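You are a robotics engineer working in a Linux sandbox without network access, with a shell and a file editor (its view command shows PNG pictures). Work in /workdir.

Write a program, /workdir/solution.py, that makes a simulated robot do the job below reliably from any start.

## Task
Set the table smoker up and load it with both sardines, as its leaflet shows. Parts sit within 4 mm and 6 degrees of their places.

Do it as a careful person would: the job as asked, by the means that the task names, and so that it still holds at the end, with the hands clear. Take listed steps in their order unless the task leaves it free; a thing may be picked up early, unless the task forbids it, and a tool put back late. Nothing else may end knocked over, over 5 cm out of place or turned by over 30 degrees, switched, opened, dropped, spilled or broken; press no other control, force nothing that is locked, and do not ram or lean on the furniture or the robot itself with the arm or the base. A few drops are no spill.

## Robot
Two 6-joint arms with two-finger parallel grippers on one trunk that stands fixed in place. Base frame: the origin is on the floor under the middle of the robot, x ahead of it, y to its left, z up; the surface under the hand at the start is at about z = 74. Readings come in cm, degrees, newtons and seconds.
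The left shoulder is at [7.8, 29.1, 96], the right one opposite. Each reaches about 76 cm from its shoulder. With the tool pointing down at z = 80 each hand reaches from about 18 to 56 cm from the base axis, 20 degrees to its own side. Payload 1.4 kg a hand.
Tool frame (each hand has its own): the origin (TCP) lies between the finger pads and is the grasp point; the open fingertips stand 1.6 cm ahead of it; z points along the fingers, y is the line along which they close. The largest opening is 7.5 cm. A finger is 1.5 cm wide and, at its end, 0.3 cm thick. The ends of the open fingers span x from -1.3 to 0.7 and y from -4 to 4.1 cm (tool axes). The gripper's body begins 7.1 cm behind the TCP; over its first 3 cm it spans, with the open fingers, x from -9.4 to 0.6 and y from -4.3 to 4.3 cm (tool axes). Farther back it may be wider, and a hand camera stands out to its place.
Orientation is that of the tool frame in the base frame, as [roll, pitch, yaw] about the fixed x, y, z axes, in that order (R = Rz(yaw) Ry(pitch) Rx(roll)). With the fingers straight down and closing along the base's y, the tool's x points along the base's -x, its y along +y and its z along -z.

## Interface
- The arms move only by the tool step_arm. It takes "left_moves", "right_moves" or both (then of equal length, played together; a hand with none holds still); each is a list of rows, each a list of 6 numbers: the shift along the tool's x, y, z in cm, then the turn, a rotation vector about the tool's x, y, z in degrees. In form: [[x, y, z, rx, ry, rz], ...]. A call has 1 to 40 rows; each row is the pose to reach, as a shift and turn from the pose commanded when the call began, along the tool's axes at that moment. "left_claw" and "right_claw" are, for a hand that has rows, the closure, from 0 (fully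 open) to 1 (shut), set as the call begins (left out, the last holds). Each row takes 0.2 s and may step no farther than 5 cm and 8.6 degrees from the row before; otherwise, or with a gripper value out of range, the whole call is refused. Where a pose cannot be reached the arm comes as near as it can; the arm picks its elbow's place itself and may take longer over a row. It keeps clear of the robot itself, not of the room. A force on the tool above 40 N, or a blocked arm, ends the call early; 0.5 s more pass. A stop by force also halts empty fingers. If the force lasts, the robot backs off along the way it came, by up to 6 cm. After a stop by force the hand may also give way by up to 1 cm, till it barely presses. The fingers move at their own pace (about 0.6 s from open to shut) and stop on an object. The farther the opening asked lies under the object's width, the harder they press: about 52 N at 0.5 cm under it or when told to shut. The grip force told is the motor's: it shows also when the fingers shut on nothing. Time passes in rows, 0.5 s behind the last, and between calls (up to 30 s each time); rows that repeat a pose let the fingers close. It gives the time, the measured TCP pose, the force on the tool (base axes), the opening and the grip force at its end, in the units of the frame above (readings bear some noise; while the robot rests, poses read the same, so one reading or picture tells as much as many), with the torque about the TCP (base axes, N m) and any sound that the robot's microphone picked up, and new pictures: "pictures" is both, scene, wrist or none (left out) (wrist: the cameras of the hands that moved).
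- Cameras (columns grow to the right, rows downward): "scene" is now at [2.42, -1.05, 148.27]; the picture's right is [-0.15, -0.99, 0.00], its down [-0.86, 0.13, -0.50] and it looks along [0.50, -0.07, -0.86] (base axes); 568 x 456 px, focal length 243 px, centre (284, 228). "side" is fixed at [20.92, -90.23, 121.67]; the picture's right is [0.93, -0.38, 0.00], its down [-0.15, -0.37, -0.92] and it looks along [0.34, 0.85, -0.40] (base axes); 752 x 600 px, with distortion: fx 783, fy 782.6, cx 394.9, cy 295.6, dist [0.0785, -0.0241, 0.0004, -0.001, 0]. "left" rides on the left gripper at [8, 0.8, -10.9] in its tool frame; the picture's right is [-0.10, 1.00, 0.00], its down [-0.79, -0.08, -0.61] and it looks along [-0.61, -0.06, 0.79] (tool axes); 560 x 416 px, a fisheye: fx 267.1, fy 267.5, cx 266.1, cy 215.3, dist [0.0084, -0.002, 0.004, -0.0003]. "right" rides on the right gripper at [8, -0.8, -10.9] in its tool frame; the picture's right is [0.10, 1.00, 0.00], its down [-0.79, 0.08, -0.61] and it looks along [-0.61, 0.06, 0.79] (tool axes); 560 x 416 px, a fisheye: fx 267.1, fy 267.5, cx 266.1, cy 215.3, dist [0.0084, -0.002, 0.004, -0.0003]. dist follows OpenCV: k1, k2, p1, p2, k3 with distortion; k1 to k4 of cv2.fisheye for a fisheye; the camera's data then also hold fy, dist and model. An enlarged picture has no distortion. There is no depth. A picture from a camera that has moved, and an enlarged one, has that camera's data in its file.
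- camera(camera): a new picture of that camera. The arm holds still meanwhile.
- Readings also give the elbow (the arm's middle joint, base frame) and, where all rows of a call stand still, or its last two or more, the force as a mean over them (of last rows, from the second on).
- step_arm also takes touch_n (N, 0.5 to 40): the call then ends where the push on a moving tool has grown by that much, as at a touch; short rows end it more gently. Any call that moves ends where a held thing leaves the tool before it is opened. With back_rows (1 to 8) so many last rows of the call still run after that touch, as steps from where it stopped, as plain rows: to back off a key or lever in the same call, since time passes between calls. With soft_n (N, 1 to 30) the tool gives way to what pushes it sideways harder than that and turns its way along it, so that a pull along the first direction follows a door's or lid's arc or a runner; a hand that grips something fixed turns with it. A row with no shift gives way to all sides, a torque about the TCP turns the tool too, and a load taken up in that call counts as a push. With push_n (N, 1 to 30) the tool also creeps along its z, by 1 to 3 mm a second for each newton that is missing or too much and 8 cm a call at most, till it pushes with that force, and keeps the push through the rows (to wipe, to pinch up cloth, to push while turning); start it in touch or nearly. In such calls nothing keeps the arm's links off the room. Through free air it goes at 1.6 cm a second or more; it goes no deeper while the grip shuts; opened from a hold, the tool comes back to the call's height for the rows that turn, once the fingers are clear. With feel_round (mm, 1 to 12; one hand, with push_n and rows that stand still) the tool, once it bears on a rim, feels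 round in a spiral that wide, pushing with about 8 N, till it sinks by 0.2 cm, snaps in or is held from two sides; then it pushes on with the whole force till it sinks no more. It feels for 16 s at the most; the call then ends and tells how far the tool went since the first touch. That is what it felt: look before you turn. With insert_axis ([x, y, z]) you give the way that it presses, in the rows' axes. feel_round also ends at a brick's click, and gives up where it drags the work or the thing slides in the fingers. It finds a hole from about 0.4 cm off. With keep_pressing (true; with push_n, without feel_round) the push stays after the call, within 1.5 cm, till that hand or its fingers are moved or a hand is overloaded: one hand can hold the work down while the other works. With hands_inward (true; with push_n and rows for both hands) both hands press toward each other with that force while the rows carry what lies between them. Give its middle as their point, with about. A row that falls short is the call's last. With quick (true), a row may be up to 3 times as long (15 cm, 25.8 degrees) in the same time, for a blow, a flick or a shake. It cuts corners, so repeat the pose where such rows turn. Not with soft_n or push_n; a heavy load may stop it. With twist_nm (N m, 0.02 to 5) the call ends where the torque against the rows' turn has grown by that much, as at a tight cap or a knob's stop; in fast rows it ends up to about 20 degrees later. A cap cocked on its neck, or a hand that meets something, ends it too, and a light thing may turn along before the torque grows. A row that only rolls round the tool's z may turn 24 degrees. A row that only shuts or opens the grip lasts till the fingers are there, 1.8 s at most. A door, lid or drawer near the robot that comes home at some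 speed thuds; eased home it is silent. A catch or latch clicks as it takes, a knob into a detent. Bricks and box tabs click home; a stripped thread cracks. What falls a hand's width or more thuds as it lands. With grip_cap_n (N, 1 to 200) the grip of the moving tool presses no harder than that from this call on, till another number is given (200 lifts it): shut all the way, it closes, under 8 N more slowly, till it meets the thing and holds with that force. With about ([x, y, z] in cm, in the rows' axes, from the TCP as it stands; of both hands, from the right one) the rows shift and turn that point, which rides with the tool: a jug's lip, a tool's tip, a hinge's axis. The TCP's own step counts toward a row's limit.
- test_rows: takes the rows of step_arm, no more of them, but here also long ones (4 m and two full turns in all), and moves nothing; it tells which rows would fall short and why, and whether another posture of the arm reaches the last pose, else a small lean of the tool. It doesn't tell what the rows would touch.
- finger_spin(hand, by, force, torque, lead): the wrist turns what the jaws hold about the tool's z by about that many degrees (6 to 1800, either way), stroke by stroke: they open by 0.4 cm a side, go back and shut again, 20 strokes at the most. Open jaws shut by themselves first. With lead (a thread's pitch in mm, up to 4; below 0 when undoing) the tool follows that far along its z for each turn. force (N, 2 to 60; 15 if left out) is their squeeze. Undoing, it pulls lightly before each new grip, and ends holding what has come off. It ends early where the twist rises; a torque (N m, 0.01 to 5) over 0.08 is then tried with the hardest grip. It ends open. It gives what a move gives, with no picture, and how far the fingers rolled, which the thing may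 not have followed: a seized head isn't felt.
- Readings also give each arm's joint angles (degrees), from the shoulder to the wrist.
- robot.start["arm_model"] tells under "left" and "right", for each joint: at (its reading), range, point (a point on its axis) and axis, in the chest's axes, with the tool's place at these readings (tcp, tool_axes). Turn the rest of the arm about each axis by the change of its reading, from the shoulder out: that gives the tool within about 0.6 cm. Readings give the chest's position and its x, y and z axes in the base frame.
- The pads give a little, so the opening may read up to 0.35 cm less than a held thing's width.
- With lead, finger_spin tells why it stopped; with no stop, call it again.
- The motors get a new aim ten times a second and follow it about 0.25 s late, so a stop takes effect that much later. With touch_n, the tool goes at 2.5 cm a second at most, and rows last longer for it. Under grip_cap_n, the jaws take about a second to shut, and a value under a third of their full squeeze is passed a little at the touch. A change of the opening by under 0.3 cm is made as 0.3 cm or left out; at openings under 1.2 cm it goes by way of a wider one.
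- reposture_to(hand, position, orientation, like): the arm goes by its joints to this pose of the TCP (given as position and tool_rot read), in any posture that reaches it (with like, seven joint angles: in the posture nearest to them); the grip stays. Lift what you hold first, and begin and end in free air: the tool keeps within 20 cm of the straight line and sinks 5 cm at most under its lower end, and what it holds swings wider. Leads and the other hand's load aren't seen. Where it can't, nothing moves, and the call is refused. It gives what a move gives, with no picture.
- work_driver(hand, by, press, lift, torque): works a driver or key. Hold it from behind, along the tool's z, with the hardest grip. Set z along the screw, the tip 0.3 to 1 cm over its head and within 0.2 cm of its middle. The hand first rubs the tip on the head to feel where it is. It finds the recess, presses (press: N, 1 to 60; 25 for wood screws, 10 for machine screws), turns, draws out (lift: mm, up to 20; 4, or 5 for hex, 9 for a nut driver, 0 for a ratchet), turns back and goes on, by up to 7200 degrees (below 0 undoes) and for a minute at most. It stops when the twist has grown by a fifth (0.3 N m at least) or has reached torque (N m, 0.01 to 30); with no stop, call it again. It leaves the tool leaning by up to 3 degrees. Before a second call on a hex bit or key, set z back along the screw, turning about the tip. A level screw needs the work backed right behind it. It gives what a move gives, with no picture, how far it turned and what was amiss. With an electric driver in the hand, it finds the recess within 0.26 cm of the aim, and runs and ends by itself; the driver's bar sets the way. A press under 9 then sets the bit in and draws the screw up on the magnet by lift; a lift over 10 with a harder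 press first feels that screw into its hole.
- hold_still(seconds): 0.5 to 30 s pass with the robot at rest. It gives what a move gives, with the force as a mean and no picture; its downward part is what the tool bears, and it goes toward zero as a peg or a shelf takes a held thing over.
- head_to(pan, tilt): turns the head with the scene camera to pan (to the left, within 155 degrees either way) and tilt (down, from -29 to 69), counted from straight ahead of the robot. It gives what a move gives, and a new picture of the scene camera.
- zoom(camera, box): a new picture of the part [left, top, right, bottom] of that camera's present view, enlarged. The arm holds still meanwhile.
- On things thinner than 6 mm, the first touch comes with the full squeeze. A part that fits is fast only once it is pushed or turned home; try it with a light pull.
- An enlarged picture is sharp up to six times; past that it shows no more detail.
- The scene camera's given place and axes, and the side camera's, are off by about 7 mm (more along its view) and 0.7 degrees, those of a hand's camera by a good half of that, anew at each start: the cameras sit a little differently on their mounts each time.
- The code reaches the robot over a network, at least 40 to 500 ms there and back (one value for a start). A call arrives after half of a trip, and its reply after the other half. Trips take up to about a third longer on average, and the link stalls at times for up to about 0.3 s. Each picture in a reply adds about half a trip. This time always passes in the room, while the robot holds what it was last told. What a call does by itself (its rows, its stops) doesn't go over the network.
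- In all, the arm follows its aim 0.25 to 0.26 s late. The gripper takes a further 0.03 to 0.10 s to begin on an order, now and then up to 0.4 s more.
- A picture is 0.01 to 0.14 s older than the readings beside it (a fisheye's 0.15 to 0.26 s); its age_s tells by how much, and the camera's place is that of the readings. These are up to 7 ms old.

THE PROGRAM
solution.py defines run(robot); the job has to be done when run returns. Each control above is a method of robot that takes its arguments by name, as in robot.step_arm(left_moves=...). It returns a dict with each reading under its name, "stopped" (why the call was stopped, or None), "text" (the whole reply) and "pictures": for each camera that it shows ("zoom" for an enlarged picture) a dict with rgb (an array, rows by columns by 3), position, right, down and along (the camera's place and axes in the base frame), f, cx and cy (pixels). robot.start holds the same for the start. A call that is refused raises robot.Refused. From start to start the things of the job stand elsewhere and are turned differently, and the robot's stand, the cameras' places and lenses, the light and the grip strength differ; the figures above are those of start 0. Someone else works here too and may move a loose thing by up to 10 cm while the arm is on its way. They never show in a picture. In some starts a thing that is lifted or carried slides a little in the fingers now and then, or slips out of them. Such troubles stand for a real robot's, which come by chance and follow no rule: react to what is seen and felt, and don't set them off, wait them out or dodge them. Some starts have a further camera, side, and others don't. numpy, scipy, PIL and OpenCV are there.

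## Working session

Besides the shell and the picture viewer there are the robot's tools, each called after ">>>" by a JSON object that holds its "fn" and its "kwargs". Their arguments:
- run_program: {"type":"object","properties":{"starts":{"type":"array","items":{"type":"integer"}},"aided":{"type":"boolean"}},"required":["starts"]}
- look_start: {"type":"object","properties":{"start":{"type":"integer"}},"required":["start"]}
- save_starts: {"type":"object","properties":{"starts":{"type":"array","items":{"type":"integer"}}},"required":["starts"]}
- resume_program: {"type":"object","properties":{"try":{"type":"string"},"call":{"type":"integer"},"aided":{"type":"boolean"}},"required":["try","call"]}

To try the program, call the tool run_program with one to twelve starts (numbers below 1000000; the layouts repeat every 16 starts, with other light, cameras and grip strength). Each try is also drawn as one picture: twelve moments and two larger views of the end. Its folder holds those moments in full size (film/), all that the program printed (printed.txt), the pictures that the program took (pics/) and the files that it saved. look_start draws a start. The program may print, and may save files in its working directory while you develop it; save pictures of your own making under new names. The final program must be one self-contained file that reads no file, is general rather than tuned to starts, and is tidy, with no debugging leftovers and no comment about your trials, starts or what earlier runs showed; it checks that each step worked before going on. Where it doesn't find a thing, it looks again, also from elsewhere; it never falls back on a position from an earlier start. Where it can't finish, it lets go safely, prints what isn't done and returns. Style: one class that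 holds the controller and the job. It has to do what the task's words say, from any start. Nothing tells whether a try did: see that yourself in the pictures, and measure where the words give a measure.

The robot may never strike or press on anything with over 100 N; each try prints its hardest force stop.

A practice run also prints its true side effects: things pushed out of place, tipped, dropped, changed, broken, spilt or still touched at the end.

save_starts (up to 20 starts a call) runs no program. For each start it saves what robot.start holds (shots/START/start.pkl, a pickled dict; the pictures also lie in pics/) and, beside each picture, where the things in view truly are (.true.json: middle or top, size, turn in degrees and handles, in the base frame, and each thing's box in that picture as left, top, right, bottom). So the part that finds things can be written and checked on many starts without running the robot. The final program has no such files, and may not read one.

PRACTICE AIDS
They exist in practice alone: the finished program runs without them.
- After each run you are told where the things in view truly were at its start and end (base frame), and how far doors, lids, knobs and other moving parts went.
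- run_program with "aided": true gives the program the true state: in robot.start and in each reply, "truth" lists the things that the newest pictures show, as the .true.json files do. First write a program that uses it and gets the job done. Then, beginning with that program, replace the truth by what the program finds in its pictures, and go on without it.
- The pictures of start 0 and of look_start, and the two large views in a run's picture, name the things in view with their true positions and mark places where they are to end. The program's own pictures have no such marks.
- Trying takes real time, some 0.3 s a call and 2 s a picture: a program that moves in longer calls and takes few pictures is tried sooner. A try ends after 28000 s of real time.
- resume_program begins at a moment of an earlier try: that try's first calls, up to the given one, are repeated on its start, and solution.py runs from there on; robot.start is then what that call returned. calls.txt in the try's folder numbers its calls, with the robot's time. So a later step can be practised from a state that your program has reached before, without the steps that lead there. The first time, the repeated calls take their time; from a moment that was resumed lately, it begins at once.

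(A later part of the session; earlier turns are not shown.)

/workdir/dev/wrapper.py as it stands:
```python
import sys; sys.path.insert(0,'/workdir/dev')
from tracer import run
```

```bash
cd /workdir; cp dev/wrapper.py solution.py; sed -n 420,760p src/p5_job.py
```

```text
            if used.any():
                step = np.zeros(6)
                step[used] = np.linalg.lstsq(slope[:, used], wanted, rcond=None)[0]
                plans.append((((slope @ step - wanted) ** 2).sum() + .5 * ((slope * STICTION)[:, used] ** 2).sum(), step))
        step = min(plans, key=lambda plan: plan[0])[1]
        self.drive(hand, [q + step * share for share in (.3, .7, 1)])

    def steer(self, frame, points, goal, watch, sideways):
        """Brings points of a hand or its load to goal() by the arm's readings, till watch() no longer shows a miss."""
        for _ in range(3):
            for _ in range(7):
                if self.is_near(frame, points, goal(), sideways, .3):
                    break
                self.trim(frame, points, goal(), sideways / .3)
            watch()
            if self.is_near(frame, points, goal(), 1.3 * sideways, .4):
                return

    def lower(self, frame, points, above, level, sideways):
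        """Lowers points of a hand or its load bit by bit to above(level), keeping them in line. Ends early on contact."""
        hand = self.holder(frame)
        aim, waited, lag = np.inf, 0, self.lag[hand].copy()
        while True:
            height = -self.miss(frame, points, above(0))[:, 2].mean()
            in_line = self.is_near(frame, points, above(0), sideways) or waited == 2
            if height < aim + .25:
                lag = self.lag[hand].copy()
            if height < level + .15 or (in_line and height > aim + .7):
                self.lag[hand] = lag
                return height
            if in_line or aim == np.inf:
                aim = min(aim, height)
                aim -= np.clip(aim - level, .3, .6) * in_line
            waited = (waited + 1) * (not in_line)
            self.trim(frame, points, above(aim), .6)

    # ------------------------------------------------------------ handling

    def pick(self, name, hand, grasp):
        """Shuts the hand on a part, watching all the way down that the part stays where it was."""
        what, planned = kind(name), self.world(name)

        def above(height):
            return flat(z=height) @ self.world(name) @ grasp.pose

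        def watch():
            self.look(hand, name)
            if name in self.lost or np.linalg.norm(self.miss(name, SKELETON[what], planned), axis=1).max() > 3:
                raise RuntimeError(f'the {name} is not where it was')

        wide = min(grasp.opening + 1, 7.5)
        opening = wide if room(apply(above(0), hull(wide)), others(self.layout(), name)).min() > .1 else grasp.opening
        top = 2 * (grasp.centre[2] - (grasp.pose @ [.1, 0, 1.6, 1])[2])
        self.travel(hand, above(7))
        self.grip(hand, opening)
        watch()
        self.move(hand, above(top + 1.3), pace=1.2)
        watch()
        for _ in range(3):
            self.steer(hand, FINGERTIPS, lambda: above(top + .8), watch, .2)
            if self.lower(hand, FINGERTIPS, above, .05, .22) < .45:
                break
        else:
            raise RuntimeError(f'the fingers do not get round the {name}')
        watch()
        self.hold = Hold(name, hand, grasp, self.world(name))
        self.grip(hand, 0, SQUEEZE.get(what, 200))
        if not self.is_gripping():
            raise RuntimeError(f'the fingers shut to {self.opening[hand]} cm on the {name}')

    def is_gripping(self):
        width = self.hold.grasp.width
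        return max(width - .7, .1) < self.opening[self.hold.hand] < width + .4

    def lift(self, name, hand, grasp, height=3.5):
        """Picks a part and takes it up; between the pads it is squared up."""
        self.pick(name, hand, grasp)
        step, square = between(EYE, inv(grasp.pose) @ self.relative(name, hand)[0]), grasp.width < 1
        T = inv(grasp.pose @ nudge(EYE, step * [1, 0, 1, kind(name) == 'sardine', 1, not square]))
        arm, roll = lever(T[:3, 3]), 2 if kind(name) in ('pan', 'sardine') else .7
        self.put(name, hand, T, arm @ spread((.15, .05, .15), (roll, 2, .6 if square else 2)) @ arm.T)
        self.unsure.discard(name)
        self.lag_covariance[hand][1:5, 0, 0] += .1
        self.move(hand, flat(z=height) @ self.world(hand), pace=height / 4)
        self.watch_load()

    def watch_load(self, support=None):
        """Looks at the load and at what it is to stand on."""
        name, hand = self.hold[:2]
        self.look(hand, name, *self.chain(support))
        if name in self.lost or not self.is_gripping():
            raise RuntimeError(f'the {name} is not in the hand as it was')
        if support:
            self.inspect(name, *self.chain(support))
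            self.lost.discard(name)
        if support in self.lost:
            raise RuntimeError(f'the {support} is not where it was')

    def seat(self, place, from_afar):
        """Takes the load to its place in its support, lining it up above each narrow passage on the way."""
        name, hand = self.hold[:2]
        what = kind(name)
        (support, height, entry), clearance, foot = SEATS[what], CLEARANCE[what], FOOT[what]
        gates = (entry - height, *LOWER_GATES.get(what, ()))
        bottom, deep_enough = (0, gates[-1] / 2 + .05) if gates[-1] else (.12, 1.2)

        def above(height):
            T = flat(z=height) @ self.world(support) @ place
            return T @ flat(yaw=heading(inv(T) @ self.world(name)) * (what in ROUND and height < gates[0] + 1))

        def watch():
            self.watch_load(support)

        def top():
            return -self.miss(name, foot, above(0))[:, 2].min()

        if from_afar:
            self.travel(hand, above(gates[0] + 3) @ inv(self.local[name]))
            watch()
            self.move(hand, above(gates[0] + 1.4) @ inv(self.local[name]), pace=1)
        watch()
        for allowed in (.18, .2, .24, .3):
            ahead = [gate for gate in gates if gate < top() + .5] or gates[-1:]
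            for gate, level in zip(ahead, [*np.add(ahead[1:], .7), bottom]):
                self.steer(name, foot, lambda: above(gate + .7), watch, .55 * clearance)
                if self.lower(name, foot, above, level, .65 * clearance) > level + 1:
                    break
            watch()
            if top() < deep_enough and self.is_near(name, foot.mean(0)[None], above(0), allowed):
                break
        self.placings[name] += 1
        self.let_go(support)

    def put_down(self, goal):
        """Stands the load on the table."""
        name, hand = self.hold[:2]
        self.travel(hand, flat(z=4) @ goal @ inv(self.local[name]))
        for height in (2, 1):
            self.look(hand, name)
            self.inspect(name)
            self.move(hand, flat(z=height) @ goal @ inv(self.local[name]), pace=1)
        self.lower(name, FOOT[kind(name)], lambda height: flat(z=height) @ goal, -.1, .4)
        self.let_go()

    def release(self):
        """Lowers the load, if there still is one, till it stands on something, and lets go."""
        hand, start = self.hold.hand, self.world(self.hold.hand)
        try:
            if self.group(hand) and not self.is_gripping():
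                self.drop()
            elif self.group(hand) and self.hold.name != 'stand':
                self.lower(hand, FINGERTIPS, lambda height: flat(z=height - 8) @ start, 0, 1)
        finally:
            self.let_go()

    def drop(self):
        """Takes the load to have slipped out and fallen."""
        name = self.hold.name
        T = fallen(kind(name), self.world(name), others(self.layout(), *self.group(name)))
        self.put(name, None, T, spread((1, 1, .4), 4))
        self.unsure.add(name)
        self.lost.add(name)

    def let_go(self, support=None):
        """Opens the hand, draws it up clear of the part and looks how that lies."""
        (name, hand, grasp, _), self.hold = self.hold, None
        if self.parent[name] == hand:
            self.put(name, support, self.relative(support, name)[0], self.uncertainty(support, name) + spread(.12, 1.2))
        self.unsure.add(name)
        self.grip(hand, min(max(grasp.opening, self.opening[hand] + 1.1), 7.5))
        self.lag_covariance[hand][1:5, 0, 0] += .1
        self.move(hand, flat(z=2.5) @ self.world(hand), flat(z=5.5) @ self.world(hand), pace=1.2)
        self.look(hand, name)

    def can_carry_off(self):
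        """Whether the load is held and nothing is in its way upward."""
        name, hand = self.hold[:2]
        swept = apply(self.world(name), SKELETON[kind(name)]) + np.arange(1, 9, .25)[:, None, None] * [0, 0, 1]
        free = room(swept, others(self.layout(), *self.group(name))).min() > .15
        return free and name != 'stand' and self.parent[name] == hand and self.is_gripping()

    # ------------------------------------------------------------ the steps

    def arrange(self):
        """One move toward a stand that the arms reach well: a slide, held by its ring just off the table, or else a
        neighbour put aside. Tells whether there was one to make."""
        layout = self.layout()
        cost, route = best_slide(layout, self.done, self.ground, self.flips)
        neighbour = cost > CRAMPED and clearing(layout, self.done, self.ground, self.flips, cost)
        if neighbour:
            self.shift(*neighbour)
            return True
        hand, grasp, route = stroke(layout, self.done, route, self.shunned)
        if route:
            self.lift('stand', hand, grasp, HOVER)
            for goal in route:
                self.move(hand, flat(z=HOVER) @ goal @ grasp.pose, pace=.8)
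                self.watch_load()
            self.lower(hand, FINGERTIPS, lambda height: flat(z=height) @ route[-1] @ grasp.pose, -.2, 1)
            self.let_go()
        return bool(route)

    def shift(self, name, plan):
        self.lift(name, plan.hand, plan.grasp)
        self.put_down(plan.goal)

    def step(self, name):
        """Takes a part to its seat, or makes a move that has to come before that."""
        layout, what = self.layout(), kind(name)
        support, loose = SEATS[what].support, self.parent[name] is None
        if name == 'sardine 1' and loose and 'sardine 2' not in self.done:
            self.flips = list(outlook(layout, self.done, layout['stand'][None], [0, 180])[1])
        goal = seat_pose(name, layout, self.flips[0] * (what == 'sardine'))
        plan = transfer(name, layout, goal, rise(name), self.shunned)
        sideways, _, _, angle = self.offset(name)
        from_afar = sideways > 1.6 or angle > 15
        if from_afar and loose and (name == 'pan' or name == 'burner' and plan.cost > 2) and self.arrange():
            return
        if from_afar and plan.cost > DETOUR + 1:
            first = stopover(name, layout, goal, self.ground)
            if first.cost + TOLL < plan.cost:
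                return self.shift(name, first)
        if not from_afar and plan.cost == np.inf:
            plan = transfer(name, {**layout, name: self.nearest_seat(name)}, goal, 0, self.shunned)
        if plan.cost == np.inf:
            raise RuntimeError(f'no hand reaches the {name} and its seat')
        self.lift(name, plan.hand, plan.grasp, 3.5 if from_afar else .5)
        self.seat(inv(layout[support]) @ plan.goal, from_afar)

    def nearest_seat(self, name):
        seats = [seat_pose(name, self.layout(), flip) for flip in (self.flips if kind(name) == 'sardine' else (0, 180))]
        return min(seats, key=lambda T: abs(heading(inv(T) @ self.world(name))))

    def offset(self, name):
        """How far a part is from its seat: sideways, in height, in tilt and in heading."""
        T = inv(self.nearest_seat(name)) @ self.world(name)
        return np.linalg.norm(T[:2, 3]), abs(T[2, 3]), tilt(T), abs(heading(T)) * (kind(name) not in ROUND)

    def seated(self, name):
        sideways = .45 if name in self.done else min(.26 + .04 * self.placings[name], .39)
        return (np.array(self.offset(name)) < (sideways, .38, 5.5, 4.5)).all()

    def locate(self):
        """Checks where the parts are that nothing covers, and searches for those that are not there."""
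        if self.scene is None:
            self.scene = self.note(self.robot.head_to(pan=0, tilt=56))['pictures']['scene']
            self.given['scene'] = camera_pose(self.scene)
        else:
            fits = [self.observe('scene', self.overview(region), []) for region in HALVES]
            for name in filter(self.is_exposed, self.layout()):
                if name in self.lost | self.unsure or max(shares.get(name, 0) for shares in fits) < 1:
                    fit = self.inspect(*self.chain(name)).get(name)
                    if fit is not None:
                        (self.lost.add if fit < (.7 if self.parent[name] else 1) else self.lost.discard)(name)
            self.lost = set(filter(self.is_exposed, self.lost))
        if self.lost:
            self.find()
            for hand in HANDS:
                self.park(hand)

    def is_exposed(self, name):
        covered = name in self.done and name != 'pan' and kind(name) != kind(max(self.done, key=STEPS.index))
        return not covered and not self.holder(name)

    def take_stock(self):
        """Frees the hands and takes them out of the way, looks where everything is, and judges what is done."""
        if self.hold and not self.can_carry_off():
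            self.release()
        for hand in HANDS:
            self.park(hand)
        self.locate()
        if self.hold:
            name, hand, grasp, origin = self.hold
            self.put_down(resting_place(name, self.layout(), self.ground, hand, grasp._replace(pose=inv(self.local[name])), origin))
            return self.take_stock()
        if self.ground is None:
            self.ground = known_table(self.layout())
        self.done = [name for name in self.done if not self.is_exposed(name) or self.seated(name)]
        for name in self.to_do()[:1]:
            support, level, _ = SEATS[kind(name)]
            if name in self.unsure and self.offset(name)[0] < 1.6:
                if self.parent[name] != support:
                    self.put(name, support, self.relative(support, name)[0], self.uncertainty(support, name))
                self.settle(name, level)
                self.inspect(*self.chain(name))
            if self.parent[name] == support and name not in self.unsure | self.lost and self.seated(name):
                self.done.append(name)
        for name in self.unsure & {name for name in PARTS if self.parent[name] is None}:
            self.settle(name, TABLE + TRAY_FLOOR * ('tray' in self.underneath(self.world(name))))

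    def settle(self, name, level):
        """Takes a part that was let go as lying flat at this level, if it looks so. A fish's roll hardly shows."""
        if tilt(self.local[name]) < 4 + 10 * (kind(name) == 'sardine') and abs(self.local[name][2, 3] - level) < .38:
            self.lay_flat(name, level)
            self.unsure.discard(name)

    def to_do(self):
        return [name for name in STEPS if name not in self.done]

    def give_up(self):
        """Puts down what is held where it came from, takes the hands away and tells what is not done."""
        actions = [lambda: self.hold and self.can_carry_off() and self.put_down(self.hold.origin), lambda: self.hold and self.release()]
        for action in actions + [lambda hand=hand: self.park(hand) for hand in HANDS]:
            try:
                action()
            except (RuntimeError, self.robot.Refused) as trouble:
                print(trouble)
        print('Not done:', ', '.join(self.to_do()) or 'the last check')

    def run(self):
        troubles = []
        for _ in range(ROUNDS):
            try:
                self.take_stock()
                if not self.to_do():
                    return print('The smoker is set up and loaded.')
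                self.step(self.to_do()[0])
            except (RuntimeError, self.robot.Refused) as trouble:
                print(trouble)
                self.shunned += [(hand, self.world(hand)) for hand in HANDS]
                troubles.append(str(trouble))
                if len(troubles) == MOST_TROUBLES or troubles.count(troubles[-1]) == MOST_REPEATS:
                    break
        self.give_up()


def run(robot):
    SmokerJob(robot).run()
```

```bash
cd /workdir; cat src/p1_geometry.py src/p4_plan.py
```

```text
"""Sets up the table smoker and loads it with both sardines. Lengths are in cm, angles in degrees."""
import heapq
import itertools
from collections import namedtuple

import cv2
import numpy as np
from scipy.spatial import ConvexHull
from scipy.spatial.transform import Rotation

TABLE = 74.0
HANDS = ('left', 'right')
EYE = np.eye(4)


# ---------------------------------------------------------------- poses

def pose(position=(0, 0, 0), axes=np.eye(3)):
    T = np.eye(4)
    T[:3, :3], T[:3, 3] = axes, position
    return T


def turn(radians):
    return cv2.Rodrigues(np.asarray(radians, float).reshape(3, 1))[0]


def flat(x=0, y=0, z=0, yaw=0):
    return pose((x, y, z), turn([0, 0, np.radians(yaw)]))


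def heading(T):
    return np.degrees(np.arctan2(T[1, 0], T[0, 0]))


def tilt(T):
    return np.degrees(np.arccos(np.clip(T[2, 2], -1, 1)))


def inv(T):
    return pose(-T[:3, :3].T @ T[:3, 3], T[:3, :3].T)


def apply(T, points):
    return np.asarray(points) @ np.swapaxes(T[..., :3, :3], -1, -2) + (T[:3, 3] if T.ndim == 2 else T[:, None, :3, 3])


def nudge(T, step):
    """T shifted by step[:3] and turned about its own origin by step[3:] (radians)."""
    return pose(T[:3, 3] + step[:3], turn(step[3:]) @ T[:3, :3])


def between(A, B):
    """The nudge that takes A to B."""
    return np.r_[B[:3, 3] - A[:3, 3], Rotation.from_matrix(B[:3, :3] @ A[:3, :3].T).as_rotvec()]


def spread(shift, angle):
    """Covariance of a nudge with these standard deviations."""
    return np.diag(np.r_[np.ones(3) * shift, np.ones(3) * np.radians(angle)] ** 2)


def lever(arm):
    """How a nudge of a body acts at a point that far from its pivot."""
    return np.block([[np.eye(3), np.cross(np.eye(3), arm).T], [np.zeros((3, 3)), np.eye(3)]])


def both(T):
    """T's axes, for both halves of a nudge."""
    return np.kron(np.eye(2), T[:3, :3])


def turned(covariance, T):
    return both(T) @ covariance @ both(T).T


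def tool(position, side=180, lean=0):
    """Fingers down, the hand's camera on the given side, the hand leaning toward it."""
    return flat(*position, side) @ pose(axes=np.diag([1., -1, -1]) @ turn([0, -np.radians(lean), 0]))


# ---------------------------------------------------------------- arm

UPPER_ARM, FOREARM, WRIST, HAND, ROLL_OFFSET, STRAIGHT_ELBOW = 26.4, 25.22, 7.39, 16.6, 4.44, 13.74
SHOULDER = {'left': np.array([6., 30, 96]), 'right': np.array([6., -30, 96])}
BODY_FRONT = 19
HAND_CORNERS = np.array([(x, side * y, z) for x, y, z in ((10, 2, -12), (1, 4.5, -7), (-9.4, 4.5, -7)) for side in (-1, 1)])


def joints(hand, T):
    """Six joint angles for tool poses, and seventh the distance from shoulder to wrist."""
    x, z = T[..., :3, 0], T[..., :3, 2]
    wrist = T[..., :3, 3] - ROLL_OFFSET * x - HAND * z - SHOULDER[hand]
    swing = np.arctan2(wrist[..., 1], wrist[..., 0])
    ahead = np.stack([np.cos(swing), np.sin(swing), 0 * swing], -1)
    pitch = np.arctan2((z * ahead).sum(-1), z[..., 2]) % (2 * np.pi)
    sideways = np.arcsin(np.clip(z[..., 1] * ahead[..., 0] - z[..., 0] * ahead[..., 1], -1, 1))
    out = np.hypot(wrist[..., 0], wrist[..., 1]) - 2 - WRIST * np.sin(pitch)
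    up = wrist[..., 2] - WRIST * np.cos(pitch)
    span = np.hypot(out, up)
    bend = np.arccos(np.clip((span ** 2 - UPPER_ARM ** 2 - FOREARM ** 2) / (2 * UPPER_ARM * FOREARM), -1, 1))
    shoulder = np.arctan2(out, up) - np.arctan2(FOREARM * np.sin(bend), UPPER_ARM + FOREARM * np.cos(bend))
    unrolled = ahead * np.cos(pitch)[..., None] - np.array([0, 0, 1.]) * np.sin(pitch)[..., None]
    roll = np.arctan2((np.cross(unrolled, x) * z).sum(-1), (unrolled * x).sum(-1))
    elbow = bend + np.radians(STRAIGHT_ELBOW)
    angles = np.stack([swing, shoulder, elbow, pitch - shoulder - elbow, sideways, roll], -1)
    return np.concatenate([np.degrees(angles), span[..., None]], -1)


def forward(hand, q):
    """The tool pose at these joint angles."""
    swing, shoulder, elbow, wrist, sideways, roll = np.radians(q[:6])
    ahead, across = np.array([np.cos(swing), np.sin(swing), 0]), np.array([-np.sin(swing), np.cos(swing), 0])

    def link(angle):
        return ahead * np.sin(angle) + np.array([0, 0, np.cos(angle)])

    pitch = shoulder + elbow + wrist
    place = (SHOULDER[hand] + 2 * ahead + UPPER_ARM * link(shoulder) + WRIST * link(pitch)
             + FOREARM * link(shoulder + elbow - np.radians(STRAIGHT_ELBOW)))
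    z, unrolled = link(pitch) * np.cos(sideways) + across * np.sin(sideways), link(pitch + np.pi / 2)
    x = unrolled * np.cos(roll) + np.cross(z, unrolled) * np.sin(roll)
    return pose(place + ROLL_OFFSET * x + HAND * z, np.c_[x, np.cross(z, x), z])


def strain(hand, T):
    """Grows as tool poses near the arm's limits or the robot's body; infinite beyond them."""
    inward = -(T[..., 0, :3] @ HAND_CORNERS.T).min(-1) - T[..., 0, 3]
    q = np.concatenate([np.abs(joints(hand, T)[..., 3:]), inward[..., None]], -1)
    easy, limit = np.array([72, 45, 90, 46, -BODY_FRONT - 2.5]), np.array([85, 75, 113, 50.6, -BODY_FRONT])
    over = np.maximum((q - easy) / (limit - easy), 0)
    return np.where(over.max(-1) < 1, over ** 3 @ [1, 1, 1, 2, 1], np.inf)


def within_reach(hand, T):
    """The joint angles for a tool pose, drawn toward the shoulder as far as needed."""
    toward = SHOULDER[hand][:2] - T[:2, 3]
    q = joints(hand, np.array([flat(*toward / np.linalg.norm(toward) * way) @ T for way in np.arange(0, 8, .2)]))
    return q[np.argmax((q[:, 6] < 51.4) & (np.abs(q[:, 3]) < 86.5)), :6]


def eased(start, goal, pace):
    """Tool poses from start to goal, about pace apart; the camera swings round on the robot's side."""
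    sides = [np.degrees(np.arctan2(T[0, 1], -T[1, 1])) % 360 for T in (start, goal)]
    A, B = (pose(T[:3, 3], (flat(yaw=-side) @ T)[:3, :3]) for T, side in zip((start, goal), sides))
    step, swing = between(A, B), sides[1] - sides[0]
    length = max(np.linalg.norm(step[:3]), np.hypot(swing, np.degrees(np.linalg.norm(step[3:]))) / 2.5)
    shares = np.linspace(0, 1, int(1.5 * length / pace) + 2 + 2 * (length > .3))[1:]
    return [pose(T[:3, 3], (flat(yaw=sides[0] + swing * share) @ T)[:3, :3])
            for share in shares ** 2 * (3 - 2 * shares) for T in [nudge(A, step * share)]]


# ---------------------------------------------------------------- grasps

# Where each part belongs: on what, how high above that one's foot, and at what height it enters its seat.
Seat = namedtuple('Seat', 'support height entry')
SEATS = {'burner': Seat('stand', .6, 1.3), 'pan': Seat('stand', 6.2, 7.4), 'cup': Seat('pan', .4, .9),
         'plate': Seat('pan', .4, 7.8), 'rack': Seat('pan', 4.05, 7.8), 'sardine': Seat('pan', 4.45, 4.45),
         'lid': Seat('pan', 7.05, 7.8)}
STEPS = ('burner', 'pan', 'cup', 'plate', 'rack', 'sardine 1', 'sardine 2', 'lid')
SARDINE_OFFSET = 2.75
ROUND = ('burner', 'cup')
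CLEARANCE = {'burner': .2, 'pan': .2, 'cup': .2, 'plate': .3, 'rack': .3, 'sardine': .25, 'lid': .3}
LOWER_GATES = {'plate': (3.65, 0), 'rack': (0,)}
FOOT = {what: np.array(mirrored([corner])) for what, corner in (
    ('stand', (3, 3, 0)), ('burner', (1.5, 1.5, 0)), ('cup', (1.5, 1.5, 0)), ('pan', (9.2, 5.8, 0)), ('plate', (7.65, 5.3, 0)),
    ('rack', (8.7, 5.3, 0)), ('sardine', (3.5, .2, .8)), ('lid', (8.7, 5.3, 0)))}

# Holds: where on the part, how high the fingertips, the camera's sides, the width held, the opening to come with,
# how far the fingers reach over it, and a cost.
ALL_SIDES = tuple(range(0, 360, 15))
HOLDS = {
    'stand': [((0, 0), .55, ALL_SIDES, 6.2, 7.5, .7, 0)],
    'burner': [((0, 0), 1.15, ALL_SIDES, 5, 6.2, 1.35, 0)],
    'cup': [((0, 0), .8, ALL_SIDES, 4.5, 5.4, 1.2, 0)],
    'lid': [((0, 0), 1.7, ALL_SIDES, 2.8, 4.4, 2, 0)],
    'pan': [((x, y), 5.4, (0, 180), .2, 2, 2.4, .08 * x * x) for x in (-4, -2, 0, 2, 4) for y in (-5.7, 5.7)],
    'plate': [((x, 0), 2.6, (0, 180), .36, 1.8, .8, .5 * x * x) for x in (-1, 0, 1)] + [((0, 0), 2.6, (90, 270), 4, 5, .8, .6)],
    'rack': [((x, 0), 1, (0, 180), .3, 1.8, 2, .4 * x * x) for x in (-1, 0, 1)] + [((0, 0), 1.2, (90, 270), 4.9, 5.9, 1.8, .6)],
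    'sardine': [((x, 0), .15, (0, 180), 2.8, 3.3, 1.3, .3 * (x + 1.2) ** 2) for x in (-2.2, -1.2, -.2)],
}
# Grasps of one family differ only by a turn that leaves the part looking the same.
Grasp = namedtuple('Grasp', 'pose centre width opening cost family')


def make_grasps(what):
    grasps, families = [], {}
    for (x, y), tips, sides, width, opening, depth, cost in HOLDS[what]:
        for side, lean in itertools.product(sides, range(-10, 51, 5)):
            axes = tool((0, 0, 0), side, lean)[:3, :3]
            lowest = min((axes @ [edge, 0, 1.6])[2] for edge in (.7, -.5))
            place = np.array([x, y, 0]) - axes @ [.1, 0, 1.6 - depth / 2]
            same = (x, y, side) if what == 'sardine' else () if what in ROUND else min((x, y, side), (-x, -y, (side + 180) % 360))
            grasps.append(Grasp(pose((*place[:2], tips - lowest), axes), (x, y, tips + depth / 2), width, opening,
                                cost + ((lean - 10) / 30) ** 2, families.setdefault((same, lean), len(families))))
    return sorted(grasps, key=lambda grasp: grasp.family)


def hull(opening):
    """Points on the fingers, the gripper's body and its camera, in the tool frame."""
    finger = ((1.6, .7, -.5, .2), (.8, .75, -1.3, .33), (-.1, .8, -2.2, .47), (-1, .9, -3, .6), (-1.8, .95, -3.8, .9),
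              (-2.5, 1, -4.5, 1.2), (-3.5, 1.05, -6, 1.6), (-4.2, 1.1, -9.2, 1.9), (-5.3, 1.1, -9.3, 2.35))
    points = [(x, side * (opening / 2 + y), z) for z, front, back, thick in finger for side in (-1, 1)
              for x in np.linspace(back, front, 2 + int((front - back) / 2)) for y in (0, thick)]
    points += itertools.product(np.linspace(-9.4, .8, 5), np.linspace(-4.3, 4.3, 5), (-6.3, -8))
    points += itertools.product(range(0, 8), (-1, 1), (-11.3,))
    points += [(8.7 + x, y, z - 11.8) for x, z in ((-1.4, 0), (1.4, 0), (0, 1.4), (0, -1.4)) for y in (-1.8, 1.8)]
    return np.array(points, float)


GRASPS = {what: make_grasps(what) for what in HOLDS}
GRASP_POSES = {what: np.array([grasp.pose for grasp in grasps]) for what, grasps in GRASPS.items()}
GRASP_COSTS = {what: np.array([grasp.cost for grasp in grasps]) for what, grasps in GRASPS.items()}
GRASP_HULLS = {what: np.array([apply(grasp.pose, hull(grasp.opening)) for grasp in grasps]) for what, grasps in GRASPS.items()}
FAMILIES = {what: grasps[-1].family + 1 for what, grasps in GRASPS.items()}
BERTH = .03 + .05 * np.maximum(np.linalg.norm(hull(0) - [0, 0, 1.6], axis=1) - 1, 0)


def by_family(what, costs):
    return costs.reshape(costs.shape[:-1] + (FAMILIES[what], -1))


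def others(layout, *names):
    return [(kind(name), T) for name, T in layout.items() if name not in names]


def crowding(what, T, things):
    """A cost for each grasp of a part at T among things; infinite where the hand doesn't fit."""
    points = apply(T, GRASP_HULLS[what])
    free = np.minimum(room(points, things + [(what, T)]), points[..., 2] - TABLE)
    spare = ((free - BERTH) / (2 * BERTH))[:, BERTH > .3].min(1)
    return np.where((free >= BERTH).all(1), .4 * np.clip(1 - spare, 0, 1) ** 2 + GRASP_COSTS[what] / 2, np.inf)


def access(what, T, things, rise, shunned=()):
    """A cost for each hand and grasp of a part at T, from where it has to go up by rise. It is higher near the
    shunned pairs of hand and tool pose."""
    poses = T @ GRASP_POSES[what]
    costs = np.array([np.maximum(strain(hand, poses), strain(hand, flat(z=rise) @ poses)) for hand in HANDS])
    for hand, failed in shunned:
        costs[HANDS.index(hand)] += .7 * np.exp(-((poses - failed) ** 2 * [4, 4, 4, .05]).sum((1, 2)))
    return costs + crowding(what, T, things)


def survey(what, places, crowded):
    """Like access for many places at once, by place, hand and family, with one crowding for all."""
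    usable = np.isfinite(crowded)
    costs = np.full((len(places), 2, len(crowded)), np.inf)
    for h, hand in enumerate(HANDS):
        near = np.linalg.norm(places[:, :2, 3] - SHOULDER[hand][:2], axis=1) < 72
        costs[np.ix_(near, [h], usable)] = (strain(hand, places[near, None] @ GRASP_POSES[what][usable]) + crowded[usable])[:, None]
    return by_family(what, costs).min(-1)


# ---------------------------------------------------------------- plans

Transfer = namedtuple('Transfer', 'cost hand grasp goal')
Slide = namedtuple('Slide', 'cost route')
TOLL, DETOUR, CRAMPED = 1.5, 3.0, 16.0


def seat_pose(name, layout, flip=0):
    """Where a part belongs, its support being where the layout has it."""
    seat = SEATS[kind(name)]
    offset = {'sardine 1': SARDINE_OFFSET, 'sardine 2': -SARDINE_OFFSET}.get(name, 0)
    return layout[seat.support] @ flat(yaw=flip) @ flat(0, offset, seat.height)


def rise(name):
    seat = SEATS[kind(name)]
    return max(seat.entry - seat.height + 1, 4.5 * (kind(name) == 'sardine'))


def transfer(name, layout, goal, lift, shunned=()):
    """The best hand and grasp to take a part to goal, and that goal turned as the grasp will bring it."""
    what, things = kind(name), others(layout, name)
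    pick, place = (by_family(what, access(what, T, things, up, shunned)) for T, up in ((layout[name], 3), (goal, lift)))
    costs = pick.min(-1) + place.min(-1)
    h, family = np.unravel_index(costs.argmin(), costs.shape)
    taken, given = (GRASPS[what][family * pick.shape[-1] + side[h, family].argmin()] for side in (pick, place))
    return Transfer(costs.min(), HANDS[h], taken, goal @ given.pose @ inv(taken.pose))


def clear_at(what, places, things, ground, margin):
    """At which places a part would stand on the known table with that much room around it."""
    x, y = HALF_SIZE[what]
    ring = [(a, b) for a in np.linspace(-x, x, 9) for b in np.linspace(-y, y, 7)]
    points = apply(places, np.array([(a, b, .5) for a, b in ring]))
    on_table = (points[..., :2] @ ground[:, :2].T + ground[:, 2]).max((1, 2)) < 0
    result = on_table.copy()
    for other, T in things:
        local = np.abs(apply(inv(T), points.reshape(-1, 3))[:, :2]).reshape(len(places), -1, 2)
        result &= np.linalg.norm(np.maximum(local - HALF_SIZE[other], 0), axis=-1).min(1) > margin
    return result


def free_places(name, layout, ground):
    yaws = [0] if kind(name) in ROUND else range(0, 360 if kind(name) == 'sardine' else 180, 20)
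    places = np.array([flat(x, y, TABLE, yaw) for x in np.arange(24, 64, 2.) for y in np.arange(-40, 41, 2.) for yaw in yaws])
    return places[clear_at(kind(name), places, others(layout, name), ground, 1.2)]


def resting_place(name, layout, ground, hand, grasp, near):
    """A free place on the table, not far from near, where the hand can put down what it holds."""
    places = free_places(name, layout, ground)
    places = np.vstack([places @ flat(yaw=yaw) for yaw in range(0, 360, 30 if kind(name) in ROUND else 180)])
    costs = strain(hand, places @ grasp.pose) + .1 * np.linalg.norm(places[:, :2, 3] - near[:2, 3], axis=1)
    for index in np.argsort(costs)[:200]:
        if costs[index] < np.inf and room(apply(places[index] @ grasp.pose, hull(grasp.opening)), others(layout, name)).min() > .8:
            return places[index]
    return near


def stopover(name, layout, goal, ground):
    """A transfer to a free place on the table from where the part can better be taken to goal."""
    what, things = kind(name), others(layout, name)
    places = free_places(name, layout, ground)
    there = survey(what, places, crowding(what, flat(z=TABLE), []))
    first = (there + by_family(what, access(what, layout[name], things, 3)).min(-1)).min((1, 2))
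    second = (there + by_family(what, access(what, goal, things, rise(name))).min(-1)).min((1, 2))
    plans = [Transfer(np.inf, None, None, None)]
    for index in np.argsort(first + second)[:40:4]:
        plan = transfer(name, layout, places[index], 3)
        plans.append(plan._replace(cost=plan.cost + transfer(name, {**layout, name: plan.goal}, goal, rise(name)).cost))
    return min(plans, key=lambda plan: plan.cost)


def aside(name, layout, ground):
    """A transfer to a free place on the table that leaves more room round the stand."""
    places = free_places(name, layout, ground)
    gaps = np.linalg.norm(apply(places, SKELETON[kind(name)])[..., :2] - layout['stand'][:2, 3], axis=-1).min(1)
    plans = [transfer(name, layout, place, 3) for place in places[np.argsort(-gaps)[:8]]]
    return next((plan for plan in plans if plan.cost < DETOUR), Transfer(np.inf, None, None, None))


def with_stand_at(T, layout, done):
    motion = T @ inv(layout['stand'])
    return {name: motion @ place if name == 'stand' or name in done else place for name, place in layout.items()}


def outlook(layout, done, stands, flips):
    """What each step still to do would cost, by pose of the stand and step."""
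    layout, columns = dict(layout), {}
    motions = stands @ inv(layout['stand'])
    built = ['stand'] + list(done)
    for name in (name for name in STEPS if name not in done):
        what, goals = kind(name), [seat_pose(name, layout, flip) for flip in (flips if kind(name) == 'sardine' else [0])]
        pick = by_family(what, access(what, layout[name], others(layout, name, *built[:len(built) * (len(stands) > 1)]), 3)).min(-1)
        crowded = crowding(what, goals[0], [(kind(part), layout[part]) for part in built])
        place = np.array([survey(what, flat(z=rise(name) / 2) @ motions @ goal, crowded) for goal in goals])
        columns[name] = np.minimum((place + pick).min((2, 3)), place.min((2, 3)) + DETOUR + pick.min())
        layout[name] = goals[0]
        built.append(name)
    costs = np.stack([np.broadcast_to(column, (len(flips), len(stands))) for column in columns.values()], -1)
    best = np.minimum(costs, 20).sum(-1).argmin(0)
    return costs[best, np.arange(len(stands))], np.array(flips)[best]


def burden(costs):
    return np.minimum(costs, 20).sum(-1)


def best_slide(layout, done, ground, flips):
    """The least cost of the steps still to do, and the poses along which the stand is to be slid for that."""
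    start = layout['stand']
    stay = Slide(burden(outlook(layout, done, start[None], flips)[0])[0], [])
    if stay.cost < TOLL + .4 * (len(STEPS) - len(done)):
        return stay
    cells = list(itertools.product(range(-11, 4), range(-13, 14), range(-8, 9)))
    places = np.array([flat(start[0, 3] + 1.75 * i, start[1, 3] + 1.75 * j, TABLE, heading(start) + 15 * k) for i, j, k in cells])
    things = others(layout, 'stand', *done)
    near = np.min([np.linalg.norm(places[:, :2, 3] - SHOULDER[hand][:2], axis=1) for hand in HANDS], axis=0) < 65
    free = {cell: place for cell, place, ok in zip(cells, places, near & clear_at('stand', places, things, ground, .9)) if ok}
    routes, queue = {}, [(0., (0, 0, 0), [])]
    while queue:
        length, cell, route = heapq.heappop(queue)
        if cell not in routes:
            routes[cell] = length, route
            for step in itertools.product((-1, 0, 1), repeat=3):
                after = tuple(np.add(cell, step))
                if after in free and after not in routes:
                    heapq.heappush(queue, (length + np.linalg.norm(step), after, route + [after]))
    ends = [cell for cell in routes if any(cell) and sum(cell) % 2 == 0]
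    if not ends:
        return stay
    effort = TOLL + .1 * np.array([routes[cell][0] for cell in ends])
    rough = effort + burden(outlook(layout, done, np.array([free[cell] for cell in ends]), flips)[0])
    slides = [stay]
    for index in np.argsort(rough)[:12:2]:
        route = [free[cell] for cell in routes[ends[index]][1]]
        costs = outlook(with_stand_at(route[-1], layout, done), done, route[-1][None], flips)[0]
        slides.append(Slide(effort[index] + burden(costs)[0], route))
    return min(slides, key=lambda slide: slide.cost)


def clearing(layout, done, ground, flips, cost):
    """A loose part and its transfer aside, if a slide of the stand then beats this cost."""
    best = None
    for name in ('plate', 'rack', 'cup', 'pan', 'lid'):
        plan = aside(name, layout, ground)
        if plan.cost < np.inf:
            total = DETOUR + plan.cost + best_slide({**layout, name: plan.goal}, done, ground, flips).cost
            if total < cost:
                best, cost = (name, plan), total
    return best


def stroke(layout, done, route, shunned):
    """The hand and grasp to move the stand by, and as much of the route as that grasp can follow."""
    costs = []
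    for T in [layout['stand']] + route:
        moved = with_stand_at(T, layout, done)
        costs.append(access('stand', T, others(moved, 'stand'), 1 if costs else 3, shunned))
    worst = np.maximum.accumulate(costs)
    count = max([n for n in range(1, len(route) + 1) if np.isfinite(worst[n].min())], default=0)
    h, index = np.unravel_index((worst[count] + np.mean(costs[:count + 1], axis=0)).argmin(), worst[count].shape)
    return HANDS[h], GRASPS['stand'][index], route[:count]


def fallen(what, T, things):
    """Where a part lands if it falls straight down from T."""
    falls = np.arange(0, 30, .2)
    points = apply(T, SKELETON[what]) - falls[:, None, None] * [0, 0, 1]
    return flat(z=-falls[np.argmax(np.minimum(room(points, things), points[..., 2] - TABLE).min(1) < .1)]) @ T


def known_table(layout):
    """Half-planes (a x + b y + c < 0) around where the parts stand, and a little farther behind the stand."""
    corners = [apply(T, np.c_[mirrored([(*HALF_SIZE[kind(name)], 0)])]) for name, T in layout.items()]
    behind = layout['stand'][:3, 3] + [[12.5, -7, 0], [12.5, 7, 0]]
    planes = ConvexHull(np.vstack(corners + [behind])[:, :2]).equations
    return planes - [0, 0, 1]
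```

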